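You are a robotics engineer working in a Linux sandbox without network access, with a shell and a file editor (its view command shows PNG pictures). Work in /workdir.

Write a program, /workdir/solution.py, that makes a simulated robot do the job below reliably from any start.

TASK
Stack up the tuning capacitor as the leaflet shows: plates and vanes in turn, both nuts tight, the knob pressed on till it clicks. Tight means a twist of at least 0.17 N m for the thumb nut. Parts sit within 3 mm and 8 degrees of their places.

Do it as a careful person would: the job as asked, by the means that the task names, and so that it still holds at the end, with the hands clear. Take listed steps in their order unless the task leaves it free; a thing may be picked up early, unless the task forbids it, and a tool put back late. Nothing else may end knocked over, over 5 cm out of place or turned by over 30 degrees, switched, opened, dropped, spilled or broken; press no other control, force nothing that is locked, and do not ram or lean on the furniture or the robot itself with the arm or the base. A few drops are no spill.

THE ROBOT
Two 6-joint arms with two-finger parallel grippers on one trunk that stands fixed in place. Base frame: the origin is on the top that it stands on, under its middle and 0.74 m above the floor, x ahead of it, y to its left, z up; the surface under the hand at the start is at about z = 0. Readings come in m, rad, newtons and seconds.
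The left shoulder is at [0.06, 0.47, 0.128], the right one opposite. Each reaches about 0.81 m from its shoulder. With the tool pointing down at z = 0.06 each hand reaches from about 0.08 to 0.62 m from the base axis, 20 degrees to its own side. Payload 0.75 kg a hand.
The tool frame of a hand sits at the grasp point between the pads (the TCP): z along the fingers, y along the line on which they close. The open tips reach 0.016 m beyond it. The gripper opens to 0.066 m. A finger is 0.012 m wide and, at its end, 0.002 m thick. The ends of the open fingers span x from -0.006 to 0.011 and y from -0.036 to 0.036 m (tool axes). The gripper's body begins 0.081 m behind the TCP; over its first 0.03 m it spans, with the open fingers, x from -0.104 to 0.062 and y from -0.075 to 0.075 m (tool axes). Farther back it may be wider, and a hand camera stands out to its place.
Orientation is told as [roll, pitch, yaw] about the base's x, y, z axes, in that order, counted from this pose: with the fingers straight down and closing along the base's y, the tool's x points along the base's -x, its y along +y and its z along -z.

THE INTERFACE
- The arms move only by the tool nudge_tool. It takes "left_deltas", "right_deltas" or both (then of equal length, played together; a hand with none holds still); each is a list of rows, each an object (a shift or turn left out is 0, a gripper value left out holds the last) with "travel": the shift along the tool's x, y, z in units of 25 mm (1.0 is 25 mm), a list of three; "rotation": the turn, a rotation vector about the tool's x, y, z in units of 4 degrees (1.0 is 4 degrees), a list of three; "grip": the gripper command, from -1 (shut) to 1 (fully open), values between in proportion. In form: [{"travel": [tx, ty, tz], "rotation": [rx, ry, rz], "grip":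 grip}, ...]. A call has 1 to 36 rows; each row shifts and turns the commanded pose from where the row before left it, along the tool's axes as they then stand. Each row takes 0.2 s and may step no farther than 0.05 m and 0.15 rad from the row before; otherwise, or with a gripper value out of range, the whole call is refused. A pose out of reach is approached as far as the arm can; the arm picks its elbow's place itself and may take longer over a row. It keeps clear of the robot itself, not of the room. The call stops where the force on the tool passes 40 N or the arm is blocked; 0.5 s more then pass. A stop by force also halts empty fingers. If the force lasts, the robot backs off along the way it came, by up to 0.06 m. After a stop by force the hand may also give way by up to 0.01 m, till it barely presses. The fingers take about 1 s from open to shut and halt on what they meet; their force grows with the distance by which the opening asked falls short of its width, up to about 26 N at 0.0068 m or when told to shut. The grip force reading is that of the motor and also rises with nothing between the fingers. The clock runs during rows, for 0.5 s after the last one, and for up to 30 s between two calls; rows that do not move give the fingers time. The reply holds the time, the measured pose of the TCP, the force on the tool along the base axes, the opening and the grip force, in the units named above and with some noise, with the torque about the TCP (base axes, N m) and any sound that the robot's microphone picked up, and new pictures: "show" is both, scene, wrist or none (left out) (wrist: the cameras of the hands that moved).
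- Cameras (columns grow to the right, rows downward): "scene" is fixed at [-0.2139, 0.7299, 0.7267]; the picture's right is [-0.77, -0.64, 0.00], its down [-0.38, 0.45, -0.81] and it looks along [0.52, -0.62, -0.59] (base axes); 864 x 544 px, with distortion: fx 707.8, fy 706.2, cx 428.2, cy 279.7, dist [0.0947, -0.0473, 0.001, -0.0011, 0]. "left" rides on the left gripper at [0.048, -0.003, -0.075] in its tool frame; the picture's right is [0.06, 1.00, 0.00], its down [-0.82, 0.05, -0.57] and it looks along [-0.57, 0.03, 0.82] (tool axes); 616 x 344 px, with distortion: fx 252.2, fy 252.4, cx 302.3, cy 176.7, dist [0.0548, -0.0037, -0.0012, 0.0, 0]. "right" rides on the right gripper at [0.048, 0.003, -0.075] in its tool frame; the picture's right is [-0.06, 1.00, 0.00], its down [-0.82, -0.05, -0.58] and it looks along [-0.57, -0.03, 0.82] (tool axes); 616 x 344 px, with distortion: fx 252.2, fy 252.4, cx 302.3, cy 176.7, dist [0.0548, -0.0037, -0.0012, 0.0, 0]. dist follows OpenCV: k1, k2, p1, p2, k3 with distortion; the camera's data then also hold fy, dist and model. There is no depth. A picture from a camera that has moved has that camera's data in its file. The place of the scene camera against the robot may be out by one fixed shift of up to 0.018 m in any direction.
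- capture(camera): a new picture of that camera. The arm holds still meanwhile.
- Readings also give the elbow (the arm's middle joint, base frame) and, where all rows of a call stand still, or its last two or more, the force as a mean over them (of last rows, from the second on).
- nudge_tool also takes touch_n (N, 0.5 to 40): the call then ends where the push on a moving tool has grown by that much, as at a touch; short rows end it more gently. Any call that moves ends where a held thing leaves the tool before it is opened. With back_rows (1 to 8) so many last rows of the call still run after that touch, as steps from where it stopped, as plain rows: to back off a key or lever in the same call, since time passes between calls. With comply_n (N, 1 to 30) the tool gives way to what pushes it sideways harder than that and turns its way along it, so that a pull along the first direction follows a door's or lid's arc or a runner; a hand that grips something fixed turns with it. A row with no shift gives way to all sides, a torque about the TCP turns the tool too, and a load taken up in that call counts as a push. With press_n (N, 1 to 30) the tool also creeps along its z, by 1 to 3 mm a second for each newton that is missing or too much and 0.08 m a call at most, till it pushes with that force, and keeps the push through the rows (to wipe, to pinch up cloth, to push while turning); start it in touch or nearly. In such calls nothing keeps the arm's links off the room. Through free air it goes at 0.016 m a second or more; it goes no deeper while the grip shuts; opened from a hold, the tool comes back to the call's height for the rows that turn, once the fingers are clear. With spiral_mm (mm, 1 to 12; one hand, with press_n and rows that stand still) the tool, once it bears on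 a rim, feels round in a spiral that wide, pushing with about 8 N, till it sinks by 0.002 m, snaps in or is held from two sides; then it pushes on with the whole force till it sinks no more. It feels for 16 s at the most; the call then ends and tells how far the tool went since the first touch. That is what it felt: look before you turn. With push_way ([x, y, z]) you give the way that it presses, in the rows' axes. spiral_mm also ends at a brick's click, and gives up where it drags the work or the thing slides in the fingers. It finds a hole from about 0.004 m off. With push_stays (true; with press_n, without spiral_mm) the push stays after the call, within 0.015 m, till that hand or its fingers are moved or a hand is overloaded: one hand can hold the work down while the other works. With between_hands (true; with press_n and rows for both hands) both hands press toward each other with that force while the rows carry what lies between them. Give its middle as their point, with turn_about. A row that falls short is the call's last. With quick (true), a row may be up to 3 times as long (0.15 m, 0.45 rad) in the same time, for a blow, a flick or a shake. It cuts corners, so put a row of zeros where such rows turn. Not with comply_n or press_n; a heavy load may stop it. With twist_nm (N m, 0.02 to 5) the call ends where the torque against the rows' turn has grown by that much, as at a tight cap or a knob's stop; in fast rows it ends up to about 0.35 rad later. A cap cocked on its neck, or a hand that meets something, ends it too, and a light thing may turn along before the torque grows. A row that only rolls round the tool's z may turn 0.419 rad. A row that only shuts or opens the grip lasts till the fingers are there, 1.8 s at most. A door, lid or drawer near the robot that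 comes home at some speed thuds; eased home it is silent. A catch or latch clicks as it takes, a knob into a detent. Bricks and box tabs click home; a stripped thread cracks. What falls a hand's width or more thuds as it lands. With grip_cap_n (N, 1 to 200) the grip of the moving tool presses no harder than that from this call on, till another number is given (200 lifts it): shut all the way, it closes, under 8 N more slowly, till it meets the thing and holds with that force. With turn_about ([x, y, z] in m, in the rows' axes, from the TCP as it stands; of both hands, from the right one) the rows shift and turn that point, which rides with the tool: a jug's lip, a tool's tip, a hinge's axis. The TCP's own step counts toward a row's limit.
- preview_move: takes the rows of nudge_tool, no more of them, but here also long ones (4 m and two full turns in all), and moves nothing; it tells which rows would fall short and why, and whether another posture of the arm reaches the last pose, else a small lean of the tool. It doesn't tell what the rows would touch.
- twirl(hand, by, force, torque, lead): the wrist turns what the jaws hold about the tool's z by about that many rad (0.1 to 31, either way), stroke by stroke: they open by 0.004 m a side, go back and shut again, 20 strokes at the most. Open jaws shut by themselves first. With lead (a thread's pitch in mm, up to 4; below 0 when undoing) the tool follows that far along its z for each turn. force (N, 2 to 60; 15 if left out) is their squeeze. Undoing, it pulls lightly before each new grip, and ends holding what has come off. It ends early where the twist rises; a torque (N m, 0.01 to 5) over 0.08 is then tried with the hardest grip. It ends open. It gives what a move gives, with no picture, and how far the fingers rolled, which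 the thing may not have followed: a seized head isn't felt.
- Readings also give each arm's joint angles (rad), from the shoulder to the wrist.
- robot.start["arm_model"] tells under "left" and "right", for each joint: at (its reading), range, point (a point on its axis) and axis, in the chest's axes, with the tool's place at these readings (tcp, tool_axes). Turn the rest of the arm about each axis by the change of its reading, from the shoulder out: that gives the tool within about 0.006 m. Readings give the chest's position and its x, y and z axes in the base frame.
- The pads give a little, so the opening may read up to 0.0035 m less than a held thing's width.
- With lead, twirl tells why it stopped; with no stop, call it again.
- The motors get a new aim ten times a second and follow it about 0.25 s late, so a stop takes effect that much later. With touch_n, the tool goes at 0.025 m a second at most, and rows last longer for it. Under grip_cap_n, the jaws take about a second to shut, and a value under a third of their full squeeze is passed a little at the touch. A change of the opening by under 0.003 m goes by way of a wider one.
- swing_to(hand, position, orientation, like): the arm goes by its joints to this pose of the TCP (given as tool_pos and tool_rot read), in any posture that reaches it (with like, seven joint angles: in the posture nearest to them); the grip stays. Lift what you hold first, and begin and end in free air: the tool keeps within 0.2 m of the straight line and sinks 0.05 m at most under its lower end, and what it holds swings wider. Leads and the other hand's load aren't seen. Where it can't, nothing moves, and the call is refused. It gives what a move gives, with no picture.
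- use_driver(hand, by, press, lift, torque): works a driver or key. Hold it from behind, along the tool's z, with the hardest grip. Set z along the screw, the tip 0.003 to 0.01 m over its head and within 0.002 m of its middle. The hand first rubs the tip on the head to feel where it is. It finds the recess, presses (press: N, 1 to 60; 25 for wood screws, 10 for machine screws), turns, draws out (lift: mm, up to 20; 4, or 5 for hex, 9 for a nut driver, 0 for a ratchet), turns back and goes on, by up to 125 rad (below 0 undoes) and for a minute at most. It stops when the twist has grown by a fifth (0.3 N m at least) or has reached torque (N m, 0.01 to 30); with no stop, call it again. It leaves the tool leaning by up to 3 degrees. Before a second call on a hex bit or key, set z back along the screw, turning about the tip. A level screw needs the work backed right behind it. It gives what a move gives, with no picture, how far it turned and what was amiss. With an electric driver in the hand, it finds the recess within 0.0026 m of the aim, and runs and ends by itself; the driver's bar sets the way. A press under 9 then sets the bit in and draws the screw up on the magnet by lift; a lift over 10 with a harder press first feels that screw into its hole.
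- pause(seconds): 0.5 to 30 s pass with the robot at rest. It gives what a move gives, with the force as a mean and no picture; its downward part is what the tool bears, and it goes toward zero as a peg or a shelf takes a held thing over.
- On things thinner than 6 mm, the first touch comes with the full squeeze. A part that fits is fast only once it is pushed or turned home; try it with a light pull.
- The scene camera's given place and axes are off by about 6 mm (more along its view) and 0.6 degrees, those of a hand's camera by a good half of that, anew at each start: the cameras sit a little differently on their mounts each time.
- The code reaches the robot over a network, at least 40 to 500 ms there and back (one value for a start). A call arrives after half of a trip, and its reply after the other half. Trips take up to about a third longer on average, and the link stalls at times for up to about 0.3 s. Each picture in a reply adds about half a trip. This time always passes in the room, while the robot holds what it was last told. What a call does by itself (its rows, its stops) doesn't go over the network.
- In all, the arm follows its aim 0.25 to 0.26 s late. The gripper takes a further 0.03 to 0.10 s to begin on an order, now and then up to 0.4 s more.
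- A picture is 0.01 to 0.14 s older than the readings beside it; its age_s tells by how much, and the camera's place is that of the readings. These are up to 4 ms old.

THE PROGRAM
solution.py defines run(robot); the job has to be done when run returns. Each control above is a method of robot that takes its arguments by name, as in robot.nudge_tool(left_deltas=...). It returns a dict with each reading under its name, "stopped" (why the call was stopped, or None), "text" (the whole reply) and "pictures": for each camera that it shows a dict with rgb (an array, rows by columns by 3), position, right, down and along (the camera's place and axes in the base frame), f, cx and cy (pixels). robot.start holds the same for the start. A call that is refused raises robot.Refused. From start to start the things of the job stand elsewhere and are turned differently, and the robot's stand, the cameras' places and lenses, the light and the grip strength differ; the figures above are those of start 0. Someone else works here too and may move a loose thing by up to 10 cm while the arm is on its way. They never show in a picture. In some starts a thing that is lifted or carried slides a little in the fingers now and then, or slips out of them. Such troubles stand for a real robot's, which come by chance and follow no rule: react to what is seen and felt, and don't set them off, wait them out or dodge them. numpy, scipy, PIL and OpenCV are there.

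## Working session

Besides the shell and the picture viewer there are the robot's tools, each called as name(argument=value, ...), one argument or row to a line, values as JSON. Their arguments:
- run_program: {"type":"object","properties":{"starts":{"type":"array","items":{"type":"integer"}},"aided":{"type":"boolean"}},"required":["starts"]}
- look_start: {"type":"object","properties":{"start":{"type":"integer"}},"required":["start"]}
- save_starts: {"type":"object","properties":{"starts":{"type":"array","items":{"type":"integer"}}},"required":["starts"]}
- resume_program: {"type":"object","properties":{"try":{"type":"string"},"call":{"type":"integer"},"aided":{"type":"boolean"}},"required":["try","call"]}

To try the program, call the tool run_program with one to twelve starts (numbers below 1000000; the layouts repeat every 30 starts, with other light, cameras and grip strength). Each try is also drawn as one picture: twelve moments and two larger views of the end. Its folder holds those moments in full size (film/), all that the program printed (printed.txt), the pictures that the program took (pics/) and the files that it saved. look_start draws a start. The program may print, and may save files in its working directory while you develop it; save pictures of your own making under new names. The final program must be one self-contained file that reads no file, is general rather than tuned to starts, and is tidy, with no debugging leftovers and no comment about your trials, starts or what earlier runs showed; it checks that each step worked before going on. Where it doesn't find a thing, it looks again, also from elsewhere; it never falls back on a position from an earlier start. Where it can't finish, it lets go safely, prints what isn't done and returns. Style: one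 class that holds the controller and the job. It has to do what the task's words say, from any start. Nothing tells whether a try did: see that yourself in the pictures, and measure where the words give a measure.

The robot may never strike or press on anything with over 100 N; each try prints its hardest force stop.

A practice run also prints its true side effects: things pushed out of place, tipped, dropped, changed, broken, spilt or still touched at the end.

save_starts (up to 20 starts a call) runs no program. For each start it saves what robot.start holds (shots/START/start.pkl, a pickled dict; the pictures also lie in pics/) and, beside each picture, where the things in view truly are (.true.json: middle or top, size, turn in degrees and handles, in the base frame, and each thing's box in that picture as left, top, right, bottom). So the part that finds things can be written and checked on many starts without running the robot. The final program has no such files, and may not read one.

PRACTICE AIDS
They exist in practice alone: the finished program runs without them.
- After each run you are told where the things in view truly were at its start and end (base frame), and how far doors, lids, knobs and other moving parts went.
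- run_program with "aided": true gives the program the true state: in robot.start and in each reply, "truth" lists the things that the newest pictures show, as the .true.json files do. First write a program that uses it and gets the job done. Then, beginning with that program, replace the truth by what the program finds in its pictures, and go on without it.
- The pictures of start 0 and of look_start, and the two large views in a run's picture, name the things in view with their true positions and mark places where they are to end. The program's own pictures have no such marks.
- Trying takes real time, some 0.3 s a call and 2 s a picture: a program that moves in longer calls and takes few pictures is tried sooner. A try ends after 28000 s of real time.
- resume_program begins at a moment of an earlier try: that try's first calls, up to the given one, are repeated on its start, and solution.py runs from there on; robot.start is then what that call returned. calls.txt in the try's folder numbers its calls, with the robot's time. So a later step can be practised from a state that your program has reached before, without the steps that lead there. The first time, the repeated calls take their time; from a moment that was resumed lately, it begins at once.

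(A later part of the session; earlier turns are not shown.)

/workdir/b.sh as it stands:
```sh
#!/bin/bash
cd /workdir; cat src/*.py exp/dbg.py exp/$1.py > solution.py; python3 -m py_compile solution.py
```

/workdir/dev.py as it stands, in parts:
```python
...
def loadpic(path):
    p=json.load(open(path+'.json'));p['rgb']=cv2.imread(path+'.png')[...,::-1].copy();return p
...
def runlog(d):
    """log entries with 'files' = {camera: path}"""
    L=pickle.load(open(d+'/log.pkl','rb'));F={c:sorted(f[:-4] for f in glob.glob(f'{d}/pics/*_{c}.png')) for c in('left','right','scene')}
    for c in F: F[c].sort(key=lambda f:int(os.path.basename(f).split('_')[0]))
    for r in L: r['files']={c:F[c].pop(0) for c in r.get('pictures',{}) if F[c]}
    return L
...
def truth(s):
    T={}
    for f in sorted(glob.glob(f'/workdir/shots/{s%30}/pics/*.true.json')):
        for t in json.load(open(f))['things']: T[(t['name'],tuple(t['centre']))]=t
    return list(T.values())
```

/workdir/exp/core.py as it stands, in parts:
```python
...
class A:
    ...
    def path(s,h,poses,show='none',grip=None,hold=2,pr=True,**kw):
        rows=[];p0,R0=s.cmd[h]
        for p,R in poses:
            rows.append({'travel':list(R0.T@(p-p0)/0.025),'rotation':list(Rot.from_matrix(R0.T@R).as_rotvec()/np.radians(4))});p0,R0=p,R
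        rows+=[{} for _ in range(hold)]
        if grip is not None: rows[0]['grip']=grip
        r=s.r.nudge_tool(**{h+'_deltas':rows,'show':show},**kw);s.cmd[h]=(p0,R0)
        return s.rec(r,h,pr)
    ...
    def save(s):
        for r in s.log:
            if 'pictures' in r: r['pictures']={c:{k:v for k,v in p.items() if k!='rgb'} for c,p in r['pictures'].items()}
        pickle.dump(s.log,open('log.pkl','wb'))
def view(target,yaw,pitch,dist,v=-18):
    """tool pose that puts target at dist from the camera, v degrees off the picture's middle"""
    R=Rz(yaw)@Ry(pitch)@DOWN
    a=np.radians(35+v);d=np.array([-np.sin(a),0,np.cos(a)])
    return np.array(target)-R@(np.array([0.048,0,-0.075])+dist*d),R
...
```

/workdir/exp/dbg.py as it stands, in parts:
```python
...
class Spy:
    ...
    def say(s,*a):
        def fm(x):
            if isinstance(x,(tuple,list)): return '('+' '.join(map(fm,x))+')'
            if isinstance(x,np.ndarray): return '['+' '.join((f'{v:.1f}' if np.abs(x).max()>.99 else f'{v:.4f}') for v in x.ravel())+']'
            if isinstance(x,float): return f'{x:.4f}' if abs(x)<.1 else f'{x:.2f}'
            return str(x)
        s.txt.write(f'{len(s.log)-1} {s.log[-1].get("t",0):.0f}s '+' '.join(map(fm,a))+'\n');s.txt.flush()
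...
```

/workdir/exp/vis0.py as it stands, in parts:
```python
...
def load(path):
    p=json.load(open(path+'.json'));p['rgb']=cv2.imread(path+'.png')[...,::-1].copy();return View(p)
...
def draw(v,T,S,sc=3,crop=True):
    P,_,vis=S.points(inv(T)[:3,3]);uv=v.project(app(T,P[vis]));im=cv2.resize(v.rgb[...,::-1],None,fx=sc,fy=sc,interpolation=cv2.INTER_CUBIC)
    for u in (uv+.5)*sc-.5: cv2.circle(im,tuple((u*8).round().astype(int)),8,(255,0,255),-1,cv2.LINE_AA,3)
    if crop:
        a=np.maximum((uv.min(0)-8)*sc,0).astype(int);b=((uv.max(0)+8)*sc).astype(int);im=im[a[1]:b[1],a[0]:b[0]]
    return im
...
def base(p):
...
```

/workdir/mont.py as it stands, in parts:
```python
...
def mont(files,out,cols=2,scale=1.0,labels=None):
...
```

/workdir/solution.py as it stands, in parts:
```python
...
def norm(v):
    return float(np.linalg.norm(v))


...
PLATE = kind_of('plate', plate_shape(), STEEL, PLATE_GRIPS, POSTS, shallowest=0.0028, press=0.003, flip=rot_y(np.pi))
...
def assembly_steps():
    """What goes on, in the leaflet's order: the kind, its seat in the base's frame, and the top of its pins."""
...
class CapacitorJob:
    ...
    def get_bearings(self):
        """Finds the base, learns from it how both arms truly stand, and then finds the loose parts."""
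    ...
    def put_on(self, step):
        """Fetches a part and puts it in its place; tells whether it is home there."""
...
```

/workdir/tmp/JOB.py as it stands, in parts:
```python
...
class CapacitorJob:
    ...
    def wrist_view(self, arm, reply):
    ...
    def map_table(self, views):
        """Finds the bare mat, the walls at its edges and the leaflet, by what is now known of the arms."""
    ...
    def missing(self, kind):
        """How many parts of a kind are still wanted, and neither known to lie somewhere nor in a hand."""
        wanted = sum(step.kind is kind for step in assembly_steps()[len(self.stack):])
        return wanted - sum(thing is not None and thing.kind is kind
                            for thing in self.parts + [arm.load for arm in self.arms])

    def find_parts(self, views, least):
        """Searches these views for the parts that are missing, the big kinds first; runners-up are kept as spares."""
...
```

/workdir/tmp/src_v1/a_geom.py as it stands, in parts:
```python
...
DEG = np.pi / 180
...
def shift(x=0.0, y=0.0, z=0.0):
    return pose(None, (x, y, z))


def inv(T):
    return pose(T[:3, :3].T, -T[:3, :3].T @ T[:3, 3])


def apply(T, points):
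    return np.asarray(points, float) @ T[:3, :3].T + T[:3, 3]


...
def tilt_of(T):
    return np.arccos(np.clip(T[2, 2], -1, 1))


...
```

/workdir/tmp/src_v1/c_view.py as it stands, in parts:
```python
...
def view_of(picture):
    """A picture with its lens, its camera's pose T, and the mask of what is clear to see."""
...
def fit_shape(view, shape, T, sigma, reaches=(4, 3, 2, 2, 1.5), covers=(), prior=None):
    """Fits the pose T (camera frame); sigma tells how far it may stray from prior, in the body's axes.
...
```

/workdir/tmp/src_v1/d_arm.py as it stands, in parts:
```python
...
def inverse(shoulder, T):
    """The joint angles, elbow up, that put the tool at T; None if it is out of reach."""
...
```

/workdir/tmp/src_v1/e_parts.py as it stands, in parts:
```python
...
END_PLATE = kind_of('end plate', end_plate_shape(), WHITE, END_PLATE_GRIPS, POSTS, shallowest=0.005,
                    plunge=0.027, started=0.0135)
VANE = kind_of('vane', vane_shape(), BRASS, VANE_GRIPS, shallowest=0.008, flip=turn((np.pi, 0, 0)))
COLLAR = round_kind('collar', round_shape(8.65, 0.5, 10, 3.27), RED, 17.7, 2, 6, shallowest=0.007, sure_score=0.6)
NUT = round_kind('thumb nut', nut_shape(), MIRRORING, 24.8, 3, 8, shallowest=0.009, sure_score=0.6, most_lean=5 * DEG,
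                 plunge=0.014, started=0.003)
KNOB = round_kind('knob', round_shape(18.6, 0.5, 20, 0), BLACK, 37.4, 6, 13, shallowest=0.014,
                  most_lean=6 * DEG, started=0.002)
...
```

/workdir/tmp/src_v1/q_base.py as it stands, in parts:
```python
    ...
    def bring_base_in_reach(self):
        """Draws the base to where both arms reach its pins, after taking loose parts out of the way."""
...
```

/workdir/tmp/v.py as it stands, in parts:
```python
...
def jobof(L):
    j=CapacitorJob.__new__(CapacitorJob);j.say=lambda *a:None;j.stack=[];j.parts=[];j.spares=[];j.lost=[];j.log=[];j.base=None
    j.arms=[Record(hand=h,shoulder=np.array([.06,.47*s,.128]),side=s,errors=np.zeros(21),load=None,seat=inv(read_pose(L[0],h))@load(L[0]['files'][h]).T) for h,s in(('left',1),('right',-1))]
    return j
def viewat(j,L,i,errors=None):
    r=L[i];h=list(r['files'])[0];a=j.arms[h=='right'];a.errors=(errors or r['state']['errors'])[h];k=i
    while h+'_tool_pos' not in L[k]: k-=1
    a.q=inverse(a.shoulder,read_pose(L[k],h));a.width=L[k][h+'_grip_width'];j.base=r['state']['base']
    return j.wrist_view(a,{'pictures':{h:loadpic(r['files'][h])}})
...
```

View /workdir/tmp/m1.png

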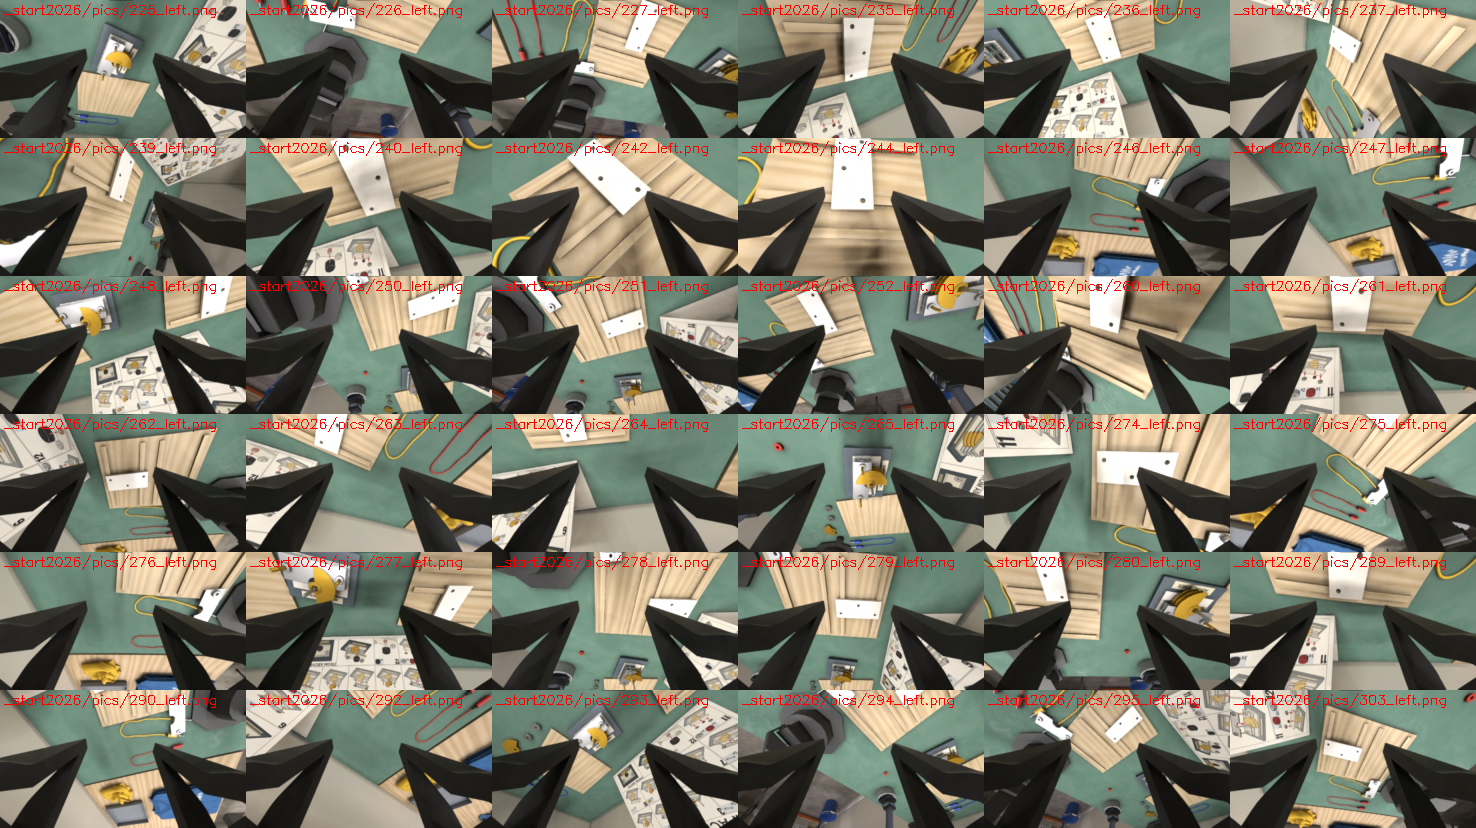

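```bash
cd /workdir && cat > exp/foot.py <<'E'
def run(robot):
    import traceback
    spy=Spy(robot);j=CapacitorJob(spy);spy.job=j;spy.cap=330
    try:
        j.get_bearings()
        j.say('SPARES',[(p.kind.name,p.score,p.T[:3,3]) for p in j.spares])
        j.say('LOG',[(p.score,p.T[:3,3]) for p in j.log if p.kind is PLATE])
        j.bring_base_in_reach()
        j.parts=[p for p in j.parts if p.kind is not PLATE or norm(p.T[:2,3]-(.06,.47))<.18]
        j.spares=[]
        if any(p.kind is PLATE for p in j.parts):
            j.say('RESULT',j.put_on(assembly_steps()[0]))
    except BaseException: j.say(traceback.format_exc())
    finally: spy.save()
E
./b.sh foot; cat src/q_base.py
```

```text
    # ------------------------------------------------------------ finding the base and drawing it within reach

    def open_table(self, above):
        """The cells of a view from above that show the table, with none of the tall things before it."""
        coarse, eye = above.grid[1::3, 1::3], above.view.T[:3, 3]
        cells, gaps = coarse.reshape(-1, 3), []
        for height in (0.0, 0.03, 0.06, 0.1, 0.15, 0.2):
            points = cells + (eye - cells) * min(1.0, height / eye[2])
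            gaps += [self.beyond_room(points, False) - 0.04 * height]
            gaps += [beyond_column(points, arm.shoulder, 0.1, 0.03) for arm in self.arms]
        free = (np.min(gaps, 0) > 0) & (cells[:, 0] > 0.02) & (cells[:, 1] < self.table_edge)
        free = cv2.resize(free.reshape(coarse.shape[:2]).astype(np.uint8), above.clear.shape[::-1])
        return free * above.clear > 0

    def find_base(self, views):
        """Searches these views for the base and marks its place; tells whether it was found."""
        places = []
        for view in views:
            above = from_above(view, 0.02)
            if above is not None:
                above.allowed = self.open_table(above)
                places += likely_places(above, BASE, 3)
        best = Record(score=0.55, T=None)
        for place in sorted(places, key=lambda place: -place.merit)[:24]:
            view = place.view
            guesses = [inv(view.T) @ place.T @ flat(0, 0, yaw + about, z)
                       for yaw in (-0.05, 0, 0.05) for about in (0, np.pi) for z in (-0.025, -0.008, 0.008, 0.025)]
            fit = best_fit(view, stacked_shape(self.stack), guesses, 14, [0.015] * 3 + [0.08] * 3, keep=6)
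            if fit is not None and fit.count > 120 and fit.score > best.score:
                best = Record(score=fit.score, T=view.T @ fit.T)
            if best.score > 0.8:
                break
        self.say('found base', best.score, best.T is not None and twist_of(best.T))  #dbg
        if best.T is not None:
            self.mark_base(best.T)
        return best.T is not None

    def mark_base(self, T):
        self.base = flat(*T[:2, 3], yaw_of(T))
        self.marks.append(self.base)

    def clear_map(self):
        """Counts the places as mat that only the base or loose parts cover, for those will not stay there."""
        covered = np.zeros(self.mat.shape, np.uint8)
        bodies = [apply(part.T, part.kind.points) for part in self.parts if lowest_point(part) < 0.005]
        for body in (apply(self.base, BASE.points), *bodies):
            cells = np.rint((body - GRID[0, 0])[:, 1::-1] / CELL).astype(np.int32)
            cv2.fillConvexPoly(covered, cv2.convexHull(cells), 1)
        self.mat |= cv2.dilate(covered, np.ones((7, 7))) > 0

    def handovers(self, T):
        """How many parts would have to change hands with the base at T; a pin out of reach counts for far more."""
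        def ease(x, y):
            point = apply(T, (x * MM, y * MM, 0))
            return np.array([np.clip((0.565 - norm(point[:2] - arm.shoulder[:2])) / 0.025, 0, 1) for arm in self.arms])

        posts, shaft = [ease(side * POST_X, POST_Y) for side in (-1, 1)], ease(0, SHAFT_Y)
        across = np.maximum(ease(-36, POST_Y), ease(36, POST_Y))
        count = 12 * sum(1 - pin.max() for pin in (*posts, shaft))
        count += 60 * max(0.0, 0.16 - np.linalg.norm(apply(T, PINS)[:, :2], axis=1).min())
        for part in self.parts:
            distances = np.array([norm(part.T[:2, 3] - arm.shoulder[:2]) for arm in self.arms])
            eases = np.mean(posts, 0) if part.kind is NUT else across if len(part.kind.holes) > 1 else shaft
            count += 1 - eases[distances <= max(0.56, distances.min())].max()
        return count

    def plan_shift(self):
        """The best way to draw the base over the mat, with the parts that lie in that way; None if it can stay."""
        back = inv(self.base)
        outlines = [apply(back @ part.T, part.kind.points) for part in self.parts]
        things = apply(back, GRID[~self.mat])
        things = things[np.linalg.norm(things, axis=1) < 0.4]
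        best = Record(cost=self.handovers(self.base) - 1.2, way=None)
        for x, y in itertools.product(np.arange(0.16, 0.37, 0.01), np.arange(-0.14, 0.145, 0.01)):
            way = np.array([x, y, 0]) - self.base[:3, 3] * (1, 1, 0)
            cost = self.handovers(shift(*way) @ self.base) + 5 * norm(way)
            if cost < best.cost:
                local = back[:3, :3] @ way
                blocking = [part for part, points in zip(self.parts, outlines)
                            if (swept(points, local, 0.008) & (points[:, :2] @ local[:2] > 0)).any()]
                cost += 1.2 * len(blocking)
                cost += 0.04 * swept(things, local, 0).sum() + 0.01 * swept(things, local, 0.008).sum()
                if cost < best.cost:
                    best = Record(cost=cost, way=way, blocking=blocking)
        self.say('shift', self.handovers(self.base), best.cost, best.way, best.way is not None and [p.kind.name for p in best.blocking])  #dbg
        return None if best.way is None else best

    def plan_pull(self, way):
        """A grip low on the square shaft that can draw the base along way, best with the flats of the fingers."""
        posts, options = apply(self.base, PINS[:32]), []
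        height = max([0.04] + [step.seat[2, 3] + PITCH + 0.012 for step in self.stack])
        for arm, quarter, askew, pitch in itertools.product(self.arms, range(4), (0, -0.3, 0.3),
                                                            np.arange(-4, 5) * 0.14):
            T = (self.base @ flat(0, SHAFT_Y * MM, quarter * np.pi / 2 + askew, height) @ pose(DOWN @ rot_y(pitch))
                 @ shift(-0.003, 0, 0.008 - TIP))
            path = [readings_for(arm, shift(*step) @ T) for step in (0.08 * UP, 0 * way, way / 2, way, way + 0.08 * UP)]
            if any(q is None for q in path) or np.abs(np.diff(path, axis=0)).max() > 1:
                continue
            room = min(self.clearance(arm, q, 0.026, with_base=False) for q in path)
            gap = min(hand_gap(shift(z=z) @ T, 0.026, posts) for z in (0, 0.03))
            if room > 0.01 and gap > 0.002:
                cost = (2 * abs(pitch) + 1.5 * abs(askew) + 3 * abs(unit(way) @ T[:3, 0]) ** 2
                        + 3 * max(0, 0.75 - path[0][2])
                        + 0.1 * abs(path[0][5]) + 20 * max(0, 0.03 - room))
                options.append(Record(arm=arm, T=T, cost=cost))
        return min(options, key=lambda option: option.cost, default=None)

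    def pull_base(self, way):
        """Takes the base by its shaft and draws it along way, easing its weight and pulling harder while it lags."""
        plan = self.plan_pull(way)
        if plan is None:
            return False
        arm, above = plan.arm, shift(z=0.08) @ plan.T
        self.say('pull', arm.hand, plan.cost, np.arccos(-plan.T[2, 2]) / DEG, unit(way) @ plan.T[:3, :3])  #dbg
        self.make_way(arm)
        self.travel(arm, readings_for(arm, above), grip=0.026)
        if self.slide(arm, above, plan.T) and self.set_grip(arm, 0) and arm.width > 0.004:
            start = true_tool(arm, arm.q)
            held, force, done = inv(start) @ self.base, 8 * unit(way) + 6 * UP, 0.0
            for _ in range(12 + int(norm(way) / 0.01)):
                goal = shift(*min(done + 0.018, norm(way)) * unit(way)) @ plan.T
                q = readings_for(arm, goal)
                if q is None or arm.width < 0.004 or done > norm(way) - 0.005:
                    break
                self.send(arm, [q + DROOP * (force_torques(q, force) - weight_torques(q))], stride=0.015, still=0)
                moved = (true_tool(arm, arm.q) - start)[:3, 3]
                self.say('  ', force, moved * 1e3, (q - arm.q) * 1e3, self.reply[arm.hand + '_force'], arm.width)  #dbg
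                force[:2] += 170 * (goal - plan.T)[:2, 3] - 170 * moved[:2]
                force[:2] *= min(1.0, 18 / norm(force[:2]))
                done = moved @ unit(way)
            self.swing(arm, arm.q)
            self.base = true_tool(arm, arm.q) @ held
        self.set_grip(arm, 0.026)
        self.retreat(arm, shift(z=0.08) @ true_tool(arm, arm.q))
        return True

    def bring_base_in_reach(self):
        """Draws the base to where both arms reach its pins, after taking loose parts out of the way."""
        pulls = 0
        for _ in range(14):
            plan = self.plan_shift()
            if plan is None or pulls == 3:
                break
            blocking = [part for part in plan.blocking if part.failures < 3]
            if blocking:
                self.set_aside(blocking[0], plan.way)
            elif self.pull_base(plan.way):
                pulls += 1
                self.find_base_again()
            else:
                break
        self.base_placed = self.base[:3, 3]

    def set_aside(self, part, way):
        """Takes a part out of the base's way."""
        try:
            arm = self.pick(part)
            if arm is not None:
                self.put_down(arm, [self.base[:3, 3] + share * way for share in (0.5, 1)] + [np.array([0.25, 0, 0])])
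        except Dropped:
            pass
        if self.missing(part.kind) > 0:
            self.search_nearby(part.kind)
```

run_program(
  starts=[2026],
)

```text
start 2026: the program ran to its end; ended at 239 s after 67 calls; force stops 0; side effects: none; picture: runs/038_start2026/film.png
truly, at the start (base frame, m): capacitor base middle [0.391, 0.051, 0.051], turned 83.0 degrees; notched plate middle [0.243, 0.141, 0.006], turned -162.0 degrees; notched plate middle [0.21, 0.491, 0.019], turned 93.0 degrees; notched plate middle [0.142, 0.282, 0.015], turned -8.0 degrees; notched plate middle [0.423, 0.431, 0.019], turned 80.0 degrees; ceramic end plate middle [0.374, 0.324, 0.02], turned 178.0 degrees; brass vane middle [0.531, -0.246, 0.006], turned -66.0 degrees; brass vane middle [0.193, 0.039, 0.006], turned 84.0 degrees; brass vane middle [0.308, -0.142, 0.015], turned -15.0 degrees; brass vane middle [0.101, -0.264, 0.006], turned -172.0 degrees; red collar middle [0.096, 0.112, 0.005], turned 68.0 degrees; thumb nut middle [0.269, 0.016, 0.007], turned -143.0 degrees; thumb nut middle [0.142, -0.122, 0.007], turned 25.0 degrees; fluted black knob middle [0.126, -0.345, 0.01], turned 85.0 degrees; leaflet middle [0.588, 0.091, 0.133], turned -88.0 degrees; vane board middle [0.32, -0.21, 0.005], turned -90.0 degrees
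truly, at the end (base frame, m): capacitor base middle [0.302, 0.001, 0.051], turned 79.0 degrees; notched plate middle [0.243, 0.141, 0.006], turned -162.0 degrees; notched plate middle [0.21, 0.491, 0.019], turned 93.0 degrees; notched plate middle [0.142, 0.282, 0.015], turned -8.0 degrees; notched plate middle [0.423, 0.431, 0.019], turned 80.0 degrees; ceramic end plate middle [0.374, 0.324, 0.02], turned 178.0 degrees; brass vane middle [0.531, -0.246, 0.006], turned -66.0 degrees; brass vane middle [0.193, 0.039, 0.006], turned 84.0 degrees; brass vane middle [0.308, -0.142, 0.015], turned -15.0 degrees; brass vane middle [0.101, -0.264, 0.006], turned -172.0 degrees; red collar middle [0.096, 0.112, 0.005], turned 68.0 degrees; thumb nut middle [0.118, -0.164, 0.007], turned -143.0 degrees; thumb nut middle [0.142, -0.122, 0.007], turned 25.0 degrees; vane board middle [0.32, -0.21, 0.005], turned -90.0 degrees; yellow test lead middle [0.322, 0.49, 0.003]; plate board middle [0.308, 0.335, 0.008], turned -94.0 degrees
```

```bash
cd /workdir && cp tmp/final_v1.py solution.py; grep -v -E ' (locate|base|fingers|load) ' runs/038_start2026/trace.txt | cut -c1-900 | head -40
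```

```text
17 46s map 0.68 -0.58 0.69 [0.5860 0.0920 0.0000 0.0000 0.0000 0.0400]
24 88s calibrated right [0.0175 0.4462 -0.1477 -0.4597 -0.1217 0.0892] [-3.6 -3.4 5.0] [0.4 0.1 -0.0 0.0 -0.0 1.5]
32 133s calibrated left [-0.7 0.8 -0.0 1.5 -1.4 0.7] [-0.5 0.5 1.7] [0.4 0.0 -0.0 0.0 -0.0 1.5]
32 133s map 0.69 -0.59 0.70 [0.5920 0.0900 0.0000 0.0000 0.0000 0.0250]
32 133s found end plate 18 ((0.84 [0.2193 0.4919 0.0235]))
32 133s found plate 14 ((0.89 [0.1452 0.2837 0.0173]) (0.88 [0.2478 0.1405 0.0102]) (0.81 [0.4286 0.4309 0.0210]))
32 133s found vane 12 ((0.97 [0.1961 0.0382 0.0039]) (0.95 [0.5351 -0.2497 0.0049]) (0.95 [0.0996 -0.2617 0.0027]) (0.86 [0.3101 -0.1522 0.0038]))
32 133s found knob 21 ((0.84 [0.1243 -0.3429 0.0068]))
32 133s found thumb nut 41 ((0.84 [0.2723 0.0135 0.0071]) (0.82 [0.1412 -0.1180 0.0036]))
32 133s found collar 15 ((0.87 [0.0995 0.1112 0.0030]))
32 133s SPARES ((end plate 0.74 [0.3800 0.3276 -0.0211]) (end plate 0.69 [0.4427 0.3871 0.0147]) (end plate 0.64 [0.4235 0.4354 -0.0028]))
32 133s LOG ((0.88 [0.2481 0.1401 0.0042]) (0.81 [0.4294 0.4306 0.0151]) (0.89 [0.1463 0.2836 0.0114]) (0.30 [0.3326 0.3590 0.0000]) (0.30 [0.3206 0.3090 0.0000]) (0.30 [0.3166 0.3410 0.0000]) (0.30 [0.3206 0.3030 0.0000]) (0.30 [0.1884 0.2850 0.0000]))
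32 133s shift 19.43 2.72 [-0.0838 -0.0492 0.0000] (thumb nut)
32 133s grasp right 11 0.0100 0.26 0.47
34 156s grasp right 11 0.0100 0.0400 0.46
38 164s settle 2 [0.2 0.7 1.2]
39 165s at grasp [0.0962 -0.3315 0.8404] [-1.2 -0.1 -0.7 -3.8 -4.5 1.6] (0.90 1.10 2.40)
40 167s shut 0.0239 0.0248
41 169s put down thumb nut [0.1203 -0.1642 0.0200]
45 178s shift 19.98 1.52 [-0.0838 -0.0492 0.0000] ()
45 178s pull left 0.90 0.0021 [-0.3434 -0.9392 -0.0000]
50 194s    [-6.9 -4.1 6.0] [-0.2087 0.2522 0.1832] [-29.2 0.0 3.2 -8.5 4.8 -9.0] (17.40 -1.40 -1.70) 0.0100
51 195s    [-9.5 -5.6 6.0] [-6.6 -2.8 0.5] [-18.1 0.8 2.9 -4.4 -3.3 -5.3] (10.70 8.00 -5.70) 0.0100
52 196s    [-11.0 -6.7 6.0] [-13.4 -7.8 0.9] [-15.1 -0.2 6.4 -6.0 -4.6 -7.1] (15.20 3.80 0.90) 0.0100
53 197s    [-12.4 -7.6 6.0] [-25.3 -16.3 1.4] [-5.9 -0.5 8.8 0.5 -4.9 -10.0] (14.00 6.00 0.80) 0.0100
54 198s    [-13.0 -7.7 6.0] [-37.3 -23.6 1.3] [-6.9 0.7 6.3 0.3 -1.7 -11.2] (17.20 3.40 -1.40) 0.0100
55 199s    [-13.7 -7.8 6.0] [-53.1 -32.9 1.7] [1.0 1.0 7.0 -0.0 -3.7 -4.2] (12.80 5.50 -9.20) 0.0101
56 200s    [-13.8 -7.6 6.0] [-73.6 -44.2 2.3] [8.9 -0.7 12.3 4.2 -13.3 -10.8] (13.40 4.70 2.90) 0.0101
57 201s    [-13.1 -7.0 6.0] [-84.8 -50.4 2.5] [2.4 2.0 8.0 1.9 -9.8 -10.0] (11.80 2.80 -9.50) 0.0101
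63 217s calibrated left [-0.7 0.8 -0.0 1.5 -1.4 0.6] [-0.5 0.5 1.6] [0.3 -0.0 -0.0 0.0 0.0 1.4]
67 239s calibrated right [-0.0611 0.4912 -0.4275 -0.4926 -0.1009 0.2217] [-3.5 -3.4 5.0] [0.3 -0.0 -0.0 0.0 0.0 1.4]
67 239s shift 1.00 -0.20 None False
67 239s real time 253.10 cpu 27.08 pictures 28
```

```bash
cd /workdir; cat src/c_view.py; nproc; for d in runs/03[1-8]*; do echo -n "$(basename $d):$(ls $d/pics 2>/dev/null| wc -l):$(ls $d/log.pkl 2>/dev/null | wc -l) "; done
```

```text
# ---------------------------------------------------------------- pictures, and fitting edge models to them

def view_of(picture):
    """A picture with its lens, its camera's pose T, and the mask of what is clear to see."""
    rgb = np.ascontiguousarray(picture['rgb'], np.uint8)
    u, _, vt = np.linalg.svd(np.array([picture['right'], picture['down'], picture['along']], float).T)
    clear = np.zeros(rgb.shape[:2], np.uint8)
    clear[4:-3, 3:-3] = 1
    return Record(rgb=rgb, image=rgb.astype(np.float32), clear=clear, responses=None,
                  f=np.array([picture['f'], picture.get('fy', picture['f'])], float),
                  c=np.array([picture['cx'], picture['cy']], float),
                  k=np.array(picture.get('dist', np.zeros(5)), float), T=pose(u @ vt, picture['position']))


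def project(view, points):
    """Pixels of points that are given in the camera's frame."""
    z = np.maximum(points[..., 2], 1e-3)
    x, y = points[..., 0] / z, points[..., 1] / z
    r = np.minimum(x * x + y * y, 2.5)
    k1, k2, p1, p2, k3 = view.k
    g = 1 + r * (k1 + r * (k2 + r * k3))
    return np.stack([x * g + 2 * p1 * x * y + p2 * (r + 2 * x * x),
                     y * g + p1 * (r + 2 * y * y) + 2 * p2 * x * y], -1) * view.f + view.c


def ray(view, pixel):
    lens = np.array([[view.f[0], 0, view.c[0]], [0, view.f[1], view.c[1]], [0, 0, 1]])
    return np.r_[cv2.undistortPoints(np.array(pixel, float).reshape(1, 1, 2), lens, view.k).ravel(), 1]


def shows(view, pixels):
    h, w = view.clear.shape
    p = np.clip(np.rint(pixels), 0, (w - 1, h - 1)).astype(int)
    return view.clear[p[..., 1], p[..., 0]] > 0


def contrast(difference):
    """Size of a colour difference, with hue counting for more than brightness."""
    grey = (difference[..., 0] + difference[..., 1] + difference[..., 2]) / 3
    hue = sum((difference[..., i] - grey) ** 2 for i in range(3))
    return np.sqrt(grey ** 2 + 2 * hue)


def seen_edges(view, shape, T, covers=()):
    """The edge points of shape at T (camera frame) that nothing hides, with their pixels and normals."""
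    points, tangents, seen = outline(shape, inv(T)[:3, 3])
    placed = apply(T, points)
    for other, where in covers:
        back = inv(where)
        seen &= ~hides(other, apply(back, placed), back[:3, 3], 0.6)
    pixels, tangents = project(view, placed), tangents @ T[:3, :3].T
    end_on = np.abs((tangents * placed).sum(1)) > 0.95 * np.linalg.norm(placed, axis=1)
    seen &= shows(view, pixels) & (placed[:, 2] > 0.02) & ~end_on
    along = project(view, placed + tangents * 1e-4) - pixels
    along /= np.linalg.norm(along, axis=1)[:, None] + 1e-9
    return points[seen], pixels[seen], np.c_[along[seen, 1], -along[seen, 0]]


def find_edges(view, pixels, normals, reach, spread):
    """Distance along each normal to the likeliest edge, and that edge's contrast (0: none)."""
    s = np.arange(-reach - 1, reach + 1.01, 0.5)
    middle = pixels[:, None] + normals[:, None] * s[None, :, None]
    profiles = []
    for side in (-1, 0, 1):
        grid = (middle + side * (normals[:, ::-1] * (1, -1))[:, None]).astype(np.float32)
        profiles.append(cv2.remap(view.image, grid[..., 0], grid[..., 1], cv2.INTER_CUBIC,
                                  borderMode=cv2.BORDER_REPLICATE))
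    mean = sum(profiles) / 3
    across = contrast(mean[:, 2:] - mean[:, :-2])
    sideways = contrast(profiles[2] - profiles[0])[:, 2:-2] / 2
    a, b, c = across[:, :-2], across[:, 1:-1], across[:, 2:]
    s = s[2:-2]
    merit = ((b >= a) & (b > c) & (b > 3) & (sideways < 0.6 * b)) * np.sqrt(b) * np.exp(-0.5 * (s / spread) ** 2)
    i = merit.argmax(1)
    k = np.arange(len(pixels))
    a, b, c = a[k, i], b[k, i], c[k, i]
    offset = s[i] + np.clip(0.25 * (a - c) / np.minimum(a - 2 * b + c, -1e-6), -0.3, 0.3)
    return offset, b * (merit[k, i] > 0)


NUDGES = np.array([twist(d) for d in np.eye(6) * 1e-5])


def fit_shape(view, shape, T, sigma, reaches=(4, 3, 2, 2, 1.5), covers=(), prior=None):
    """Fits the pose T (camera frame); sigma tells how far it may stray from prior, in the body's axes.

    Gives the pose, the share of its edges that were found, their number, and what they tell of the pose.
    For a round body all directions count alike, so that one straight edge does not pass for it.
    """
    prior = T if prior is None else prior
    stiffness = np.diag(1 / np.asarray(sigma, float) ** 2)
    information = np.zeros((6, 6))
    for reach in reaches:
        points, pixels, normals = seen_edges(view, shape, T, covers)
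        if len(points) < 8:
            break
        offset, strength = find_edges(view, pixels, normals, np.ceil(reach), 0.6 * reach)
        steps = project(view, np.array([apply(T @ nudge, points) for nudge in NUDGES]))
        J = ((steps - pixels) * normals).sum(2).T / 1e-5
        stray = twist_of(inv(prior) @ T)
        x = np.zeros(6)
        for scale in (0.6 * reach, 0.35 * reach, 0.25 * reach):
            w = np.minimum(strength / 15, 1) / (1 + ((offset - J @ x) / scale) ** 2) ** 2 / (0.4 + scale) ** 2
            information = J.T @ (w[:, None] * J)
            x = np.linalg.solve(information + stiffness, J.T @ (w * offset) - stiffness @ stray)
        T = T @ twist(x)
    points, pixels, normals = seen_edges(view, shape, T, covers)
    if len(points) < 8:
        return Record(T=T, score=0.0, count=0, information=np.zeros((6, 6)))
    offset, strength = find_edges(view, pixels, normals, 2, 1)
    alike = (np.abs(normals @ normals.T) > 0.92).sum(1) if shape.round else np.ones(len(points))
    score = np.average(np.minimum(strength / 8, 1) * np.exp(-0.5 * (offset / 0.7) ** 2),
                       weights=1 / np.maximum(alike, 4))
    return Record(T=T, score=float(score), count=len(points), information=information)


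def edge_responses(view):
    """For eight directions: how well each pixel lies on an edge with that normal."""
    if view.responses is None:
        smooth = cv2.GaussianBlur(view.image, (0, 0), 0.8)
        gx, gy = (cv2.Sobel(smooth, cv2.CV_32F, *d, scale=1 / 8) for d in ((1, 0), (0, 1)))
        strengths = [contrast(gx * np.float32(np.cos(a)) + gy * np.float32(np.sin(a)))
                     for a in np.arange(8) * np.pi / 8]
        peak = np.max(strengths, 0)
        crest = peak / (cv2.dilate(peak, np.ones((3, 3))) + 1e-3)
        weight = peak ** 2 / (peak ** 2 + 25) * crest ** 2
        maps = [cv2.GaussianBlur(weight * (s / (peak + 1e-3)) ** 8, (0, 0), 1.2) for s in strengths]
        maps = np.array([np.minimum(2 * m, 1) for m in maps])
        view.responses = np.where(view.clear > 0, maps - 0.5 * maps.mean(0), 0.15).astype(np.float32)
    return view.responses


def search(view, shape, guesses, span, keep=4, covers=()):
    """Slides each guessed pose up to span pixels over the picture; gives the best ones, moved there."""
    span = int(np.ceil(span))
    padded = np.pad(edge_responses(view), ((0, 0), (span, span), (span, span)), constant_values=0.15)
    windows = np.lib.stride_tricks.sliding_window_view(padded, (2 * span + 1, 2 * span + 1), (1, 2))
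    found = []
    for T in guesses:
        points, pixels, normals = seen_edges(view, shape, T, covers)
        if len(points) < 12:
            continue
        thin = slice(None, None, 1 + len(points) // 200)
        p = np.rint(pixels[thin]).astype(int)
        bins = np.rint(np.arctan2(normals[thin, 1], normals[thin, 0]) / np.pi * 8).astype(int) % 8
        scores = windows[bins, p[:, 1], p[:, 0]].mean(0)
        row, column = np.unravel_index(scores.argmax(), scores.shape)
        middle = apply(T, points).mean(0)
        moved = ray(view, project(view, middle) + (column - span, row - span))
        found.append((scores[row, column], pose(align(unit(middle), unit(moved))) @ T))
    found.sort(key=lambda item: -item[0])
    return [T for _, T in found[:keep]]
2
031_start302:0:1 031_start305:0:1 031_start309:0:1 031_start314:0:1 031_start321:0:1 031_start328:0:1 032_start332:360:1 032_start335:362:1 032_start339:304:1 032_start343:332:1 032_start344:314:1 032_start351:298:1 032_start358:300:1 032_start359:284:1 033_start339:44:1 034_start302:46:1 035_start1020:252:0 035_start1023:262:0 035_start1027:238:0 035_start1032:238:0 035_start1034:320:0 035_start1038:254:0 035_start1041:274:0 035_start1044:248:0 036_start2011:266:0 036_start2014:272:0 036_start2015:272:0 036_start2016:254:0 036_start2018:254:0 036_start2019:254:0 036_start2025:300:0 037_start2026:420:0 037_start2029:236:0 037_start2032:236:0 037_start2033:256:0 037_start2035:254:0 037_start2036:256:0 037_start2037:284:0 038_start2026:62:1 
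```

```bash
cd /workdir && cat > tmp/t42.py <<'E'
exec(open('tmp/v.py').read())
def surveyed(d):
    L=runlog('runs/'+d);j=jobof(L)
    last=max(i for i,r in enumerate(L) if r.get('tag')=='calib' and i<60);E=L[last+1]['state']['errors']
    V=[viewat(j,L,i,E) for i,r in enumerate(L[:last]) if r.get('tag')=='survey' and r['files']]
    j.base=L[last+1]['state']['base'];j.map_table(V);return j,V
if __name__=='__main__' and 't42' in sys.argv[0]:
    j,V=surveyed('038_start2026');ims=[]
    spot=CapacitorJob.spot
    def sp(s,place,kind,ab):
        p=spot(s,place,kind,ab)
        if kind is END_PLATE and p.score>.35:
            o=spot(s,Record(view=place.view,T=place.T@shift(*(END_PLATE.middle-PLATE.middle)[:2])),PLATE,ab)
            f=fit_shape(place.view,kind.shape,inv(place.view.T)@p.T,[.01]*6,())
            print(place.merit,p.score,f.count,apply(p.T,kind.middle),tilt_of(p.T)/DEG,'as plate',o.score)
            ims.append(cv2.resize(draw(place.view,[(kind.shape,inv(place.view.T)@p.T)],pad=25),(330,330)))
        return p
    CapacitorJob.spot=sp
    j.find_parts(V,.5);mont(ims,'tmp/m1.png',4)
E
python tmp/t42.py
```

```text
0.5450448 0.7665029315397974 192 [0.3777 0.3225 0.0194] 0.9137877124940337 as plate 0.3
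0.4143383 0.6368358095063027 210 [0.4358 0.433  0.0029] 5.103540606446484 as plate 0.8116994458703928
0.3278382 0.5378082254227252 187 [0.4291 0.3995 0.0134] 32.71242917228926 as plate 0.7835018833472067
0.32552063 0.6134417152300886 145 [0.4244 0.4289 0.0127] 6.862039793455971 as plate 0.8719622113853127
0.32234544 0.6894957027462206 111 [0.4294 0.3896 0.0169] 22.690465877151563 as plate 0.358708295455199
0.31848267 0.5935806962219085 163 [0.4276 0.3928 0.0171] 30.830195204299027 as plate 0.3
0.3181023 0.8414107728079667 113 [0.2193 0.4919 0.0235] 17.535944207827363 as plate 0.7782678828038773
```

View /workdir/tmp/m1.png

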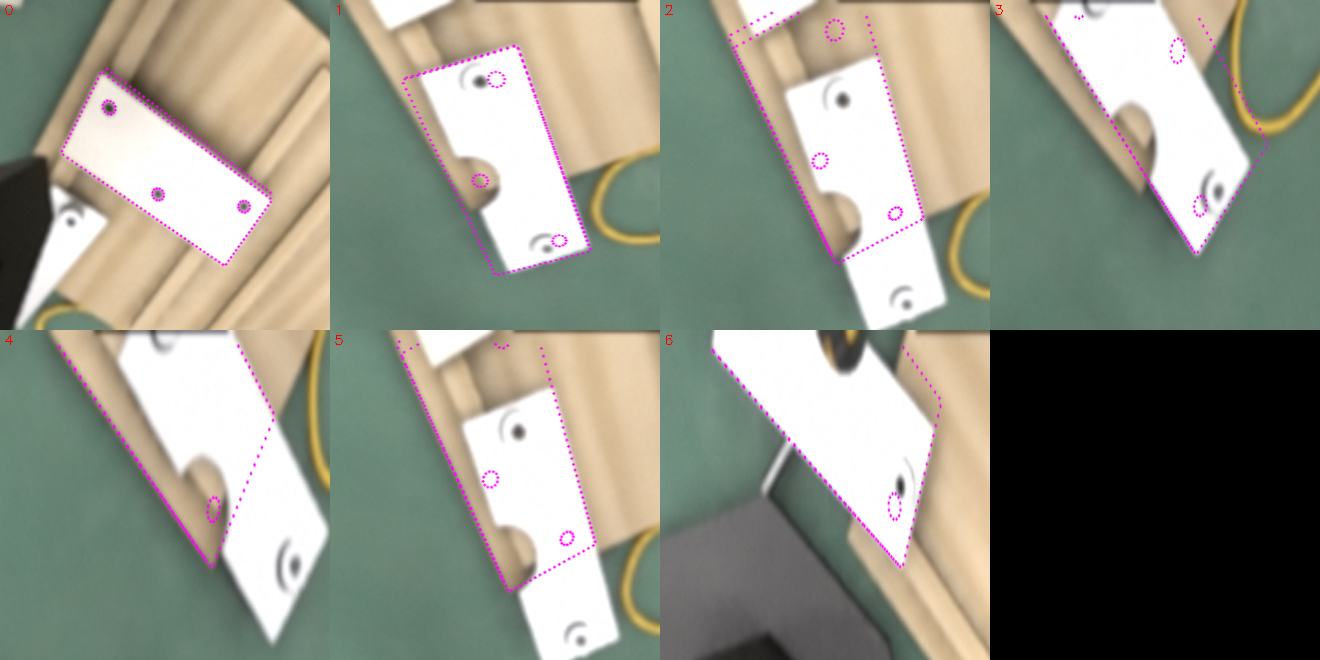

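```bash
cd /workdir && mkdir -p tmp/sv && cat > tmp/t43.py <<'E'
# replay get_bearings on recorded pictures -> tmp/sv/RUN.pkl (errors, base, survey picture names)
exec(open('tmp/v.py').read())
CapacitorJob.say=lambda s,*a: None
def fake(d):
    n=int(d.split('start')[1]);S=dict(pickle.load(open(f'shots/{n%30}/start.pkl','rb')))
    class R: start=S; tag=''
    j=CapacitorJob(R);j.n=n
    F={h:sorted(f[:-4] for f in glob.glob(f'runs/{d}/pics/*_{h}.png'))[1:] for h in('left','right')}
    def at(arm,f):
        p=loadpic(f);arm.q=inverse(arm.shoulder,view_of(p).T@inv(arm.seat));arm.width=.066
        v=j.wrist_view(arm,{'pictures':{arm.hand:p}});v.file=f;return v
    j.at=at;j.F=F;j.look=lambda arm,q=None,**k: at(arm,F[arm.hand].pop(0));j.make_way=lambda a:None
    return j
def restored(d):
    j=fake(d);st=pickle.load(open(f'tmp/sv/{d}.pkl','rb'))
    for a,e in zip(j.arms,st['errors']): a.errors=e
    for k in 'base leaflet back_wall side_wall table_edge mat'.split(): setattr(j,k,st[k])
    return j,[j.at(j.arms['right' in os.path.basename(f)],f) for f in st['files']]
if 't43' in sys.argv[0]:
  for d in sorted(os.path.basename(f) for f in glob.glob('runs/03[25-7]_*'))[int(sys.argv[1])::2]:
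    j=fake(d);out={}
    j.find_parts=lambda V,l: out.update(files=[v.file for v in V]);j.clear_map=lambda:None
    try: j.get_bearings()
    except Exception as e: print(d,'FAIL',e);continue
    out.update(errors=[a.errors for a in j.arms],**{k:getattr(j,k) for k in 'base leaflet back_wall side_wall table_edge mat'.split()})
    pickle.dump(out,open(f'tmp/sv/{d}.pkl','wb'))
    b=[t for t in truth(j.n) if 'base' in t['name']]
    print(d,len(out['files']),b and (j.base[:2,3]-b[0]['centre'][:2]).round(3),flush=True)
E
time (python tmp/t43.py 0 > tmp/o0.txt 2>&1 & python tmp/t43.py 1 > tmp/o1.txt 2>&1; wait); paste tmp/o0.txt tmp/o1.txt
```

```text
032_start332 11 [0.002 0.001]	032_start335 11 [-0.004  0.   ]
032_start339 11 [-0.001 -0.002]	032_start343 11 [ 0.002 -0.009]
032_start344 11 [0.004 0.   ]	032_start351 11 [0.004 0.007]
032_start358 11 [-0.001 -0.006]	032_start359 11 [ 0.004 -0.004]
035_start1020 11 [ 0.006 -0.001]	035_start1023 11 [ 0.003 -0.001]
035_start1027 11 [ 0.005 -0.001]	035_start1032 11 [ 0.002 -0.002]
035_start1034 11 [0.003 0.001]	035_start1038 11 [0.006 0.002]
035_start1041 11 [0.005 0.007]	035_start1044 11 [-0.004  0.004]
036_start2011 11 [-0.009 -0.002]	036_start2014 11 [ 0.005 -0.001]
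036_start2015 11 [-0.003  0.002]	036_start2016 11 [0.002 0.001]
036_start2018 11 [-0.004 -0.002]	036_start2019 11 [-0.     0.001]
036_start2025 11 [-0.001 -0.001]	037_start2026 11 [ 0.004 -0.002]
037_start2029 11 [ 0.006 -0.002]	037_start2032 11 [ 0.001 -0.001]
037_start2033 11 [-0.007  0.   ]	037_start2035 11 [0.005 0.001]
037_start2036 11 [-0.001  0.003]	037_start2037 11 [-0.004 -0.002]
real	1m43.024s
user	3m12.804s
sys	0m1.239s
```

```bash
cd /workdir && cat > tmp/t44.py <<'E'
# detector check on the replayed surveys: per kind, lowest true score taken / best false score; wrong and missed parts
exec(open('tmp/t43.py').read())
K={'notched plate':PLATE,'brass vane':VANE,'ceramic end plate':END_PLATE,'red collar':COLLAR,'thumb nut':NUT,'fluted black knob':KNOB}
for d in sorted(os.path.basename(f)[:-4] for f in glob.glob('tmp/sv/*'))[int(sys.argv[1])::2]:
    j,V=restored(d);T=[t for t in truth(j.n) if t['name'] in K];t0=time.process_time();j.find_parts(V,.5);t0=time.process_time()-t0
    def dist(p,t): return norm(apply(p.T,p.kind.middle)[:2]-t['centre'][:2])
    def true(p): return any(K[t['name']] is p.kind and dist(p,t)<.03 for t in T)
    def on(p):
        t=min(T,key=lambda t:dist(p,t));return K[t['name']].name if dist(p,t)<.06 else '-'
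    s=f'{d[9:]:5} n={len(T)} {t0:.0f}s'
    for k in (END_PLATE,PLATE,VANE):
        tr=[p.score for p in j.parts if p.kind is k and true(p)];fa=[p for p in j.log if p.kind is k and not true(p) and on(p)!=k.name]
        s+=f' | {min(tr,default=0):.2f}/{max([p.score for p in fa],default=0):.2f}'
    s+=' '+' '.join(f'WRONG {p.kind.name} {p.score:.2f} on {on(p)} {p.T[:2,3].round(2)}' for p in j.parts if not true(p))
    s+=' '+' '.join(f'MISS {k.name}' for k in K.values() if j.missing(k)>0)
    print(s,flush=True)
E
cat > tmp/det.sh <<'E'
python tmp/t44.py 0 > tmp/o0.txt 2>&1 & python tmp/t44.py 1 > tmp/o1.txt 2>&1; wait; sort -n tmp/o0.txt tmp/o1.txt
E
time bash tmp/det.sh
```

```text
332   n=13 12s | 0.86/0.00 | 0.77/0.00 | 0.90/0.00  
335   n=13 13s | 0.83/0.00 | 0.90/0.00 | 0.85/0.00  
339   n=13 12s | 0.96/0.00 | 0.78/0.00 | 0.93/0.00  
343   n=13 12s | 0.99/0.00 | 0.89/0.30 | 0.90/0.00  MISS plate
344   n=13 12s | 0.97/0.00 | 0.87/0.00 | 0.89/0.00  
351   n=13 15s | 0.98/0.00 | 0.86/0.00 | 0.79/0.00  
358   n=13 14s | 0.99/0.00 | 0.86/0.00 | 0.96/0.00  
359   n=13 13s | 0.98/0.00 | 0.90/0.00 | 0.89/0.00  
1020  n=13 11s | 0.79/0.59 | 0.83/0.00 | 0.88/0.00  
1023  n=13 14s | 0.81/0.00 | 0.92/0.00 | 0.89/0.00  MISS thumb nut
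1027  n=13 13s | 0.87/0.00 | 0.96/0.00 | 0.91/0.00  
1032  n=13 9s | 0.96/0.00 | 0.84/0.00 | 0.89/0.00  
1034  n=13 12s | 0.86/0.00 | 0.76/0.00 | 0.87/0.00  
1038  n=13 13s | 0.90/0.00 | 0.90/0.00 | 0.91/0.00  
1041  n=13 12s | 0.99/0.00 | 0.87/0.00 | 0.93/0.00  
1044  n=13 13s | 0.88/0.00 | 0.90/0.00 | 0.89/0.00  
2011  n=13 14s | 0.85/0.00 | 0.92/0.00 | 0.95/0.00  
2014  n=13 14s | 0.81/0.00 | 0.79/0.30 | 0.79/0.30  
2015  n=13 10s | 0.93/0.00 | 0.95/0.00 | 0.96/0.00  
2016  n=13 12s | 1.00/0.00 | 0.92/0.00 | 0.96/0.00  
2018  n=13 12s | 0.99/0.00 | 0.85/0.00 | 0.86/0.00  
2019  n=13 13s | 0.91/0.00 | 0.82/0.00 | 0.93/0.00  
2025  n=13 13s | 1.00/0.00 | 0.87/0.00 | 0.85/0.00  
2026  n=13 12s | 0.00/0.83 | 0.78/0.30 | 0.85/0.00 WRONG end plate 0.83 on plate [0.2  0.49] MISS plate
2029  n=13 10s | 0.97/0.00 | 0.83/0.00 | 0.82/0.00  
2032  n=13 10s | 0.95/0.00 | 0.89/0.00 | 0.88/0.00  
2033  n=13 11s | 1.01/0.00 | 0.90/0.00 | 0.93/0.00  MISS thumb nut
2035  n=13 10s | 0.99/0.00 | 0.84/0.00 | 0.76/0.30  
2036  n=13 10s | 0.96/0.00 | 0.88/0.00 | 0.80/0.00  
2037  n=13 12s | 0.87/0.00 | 0.93/0.00 | 0.92/0.00  
real	3m10.907s
user	6m7.411s
sys	0m1.288s
```

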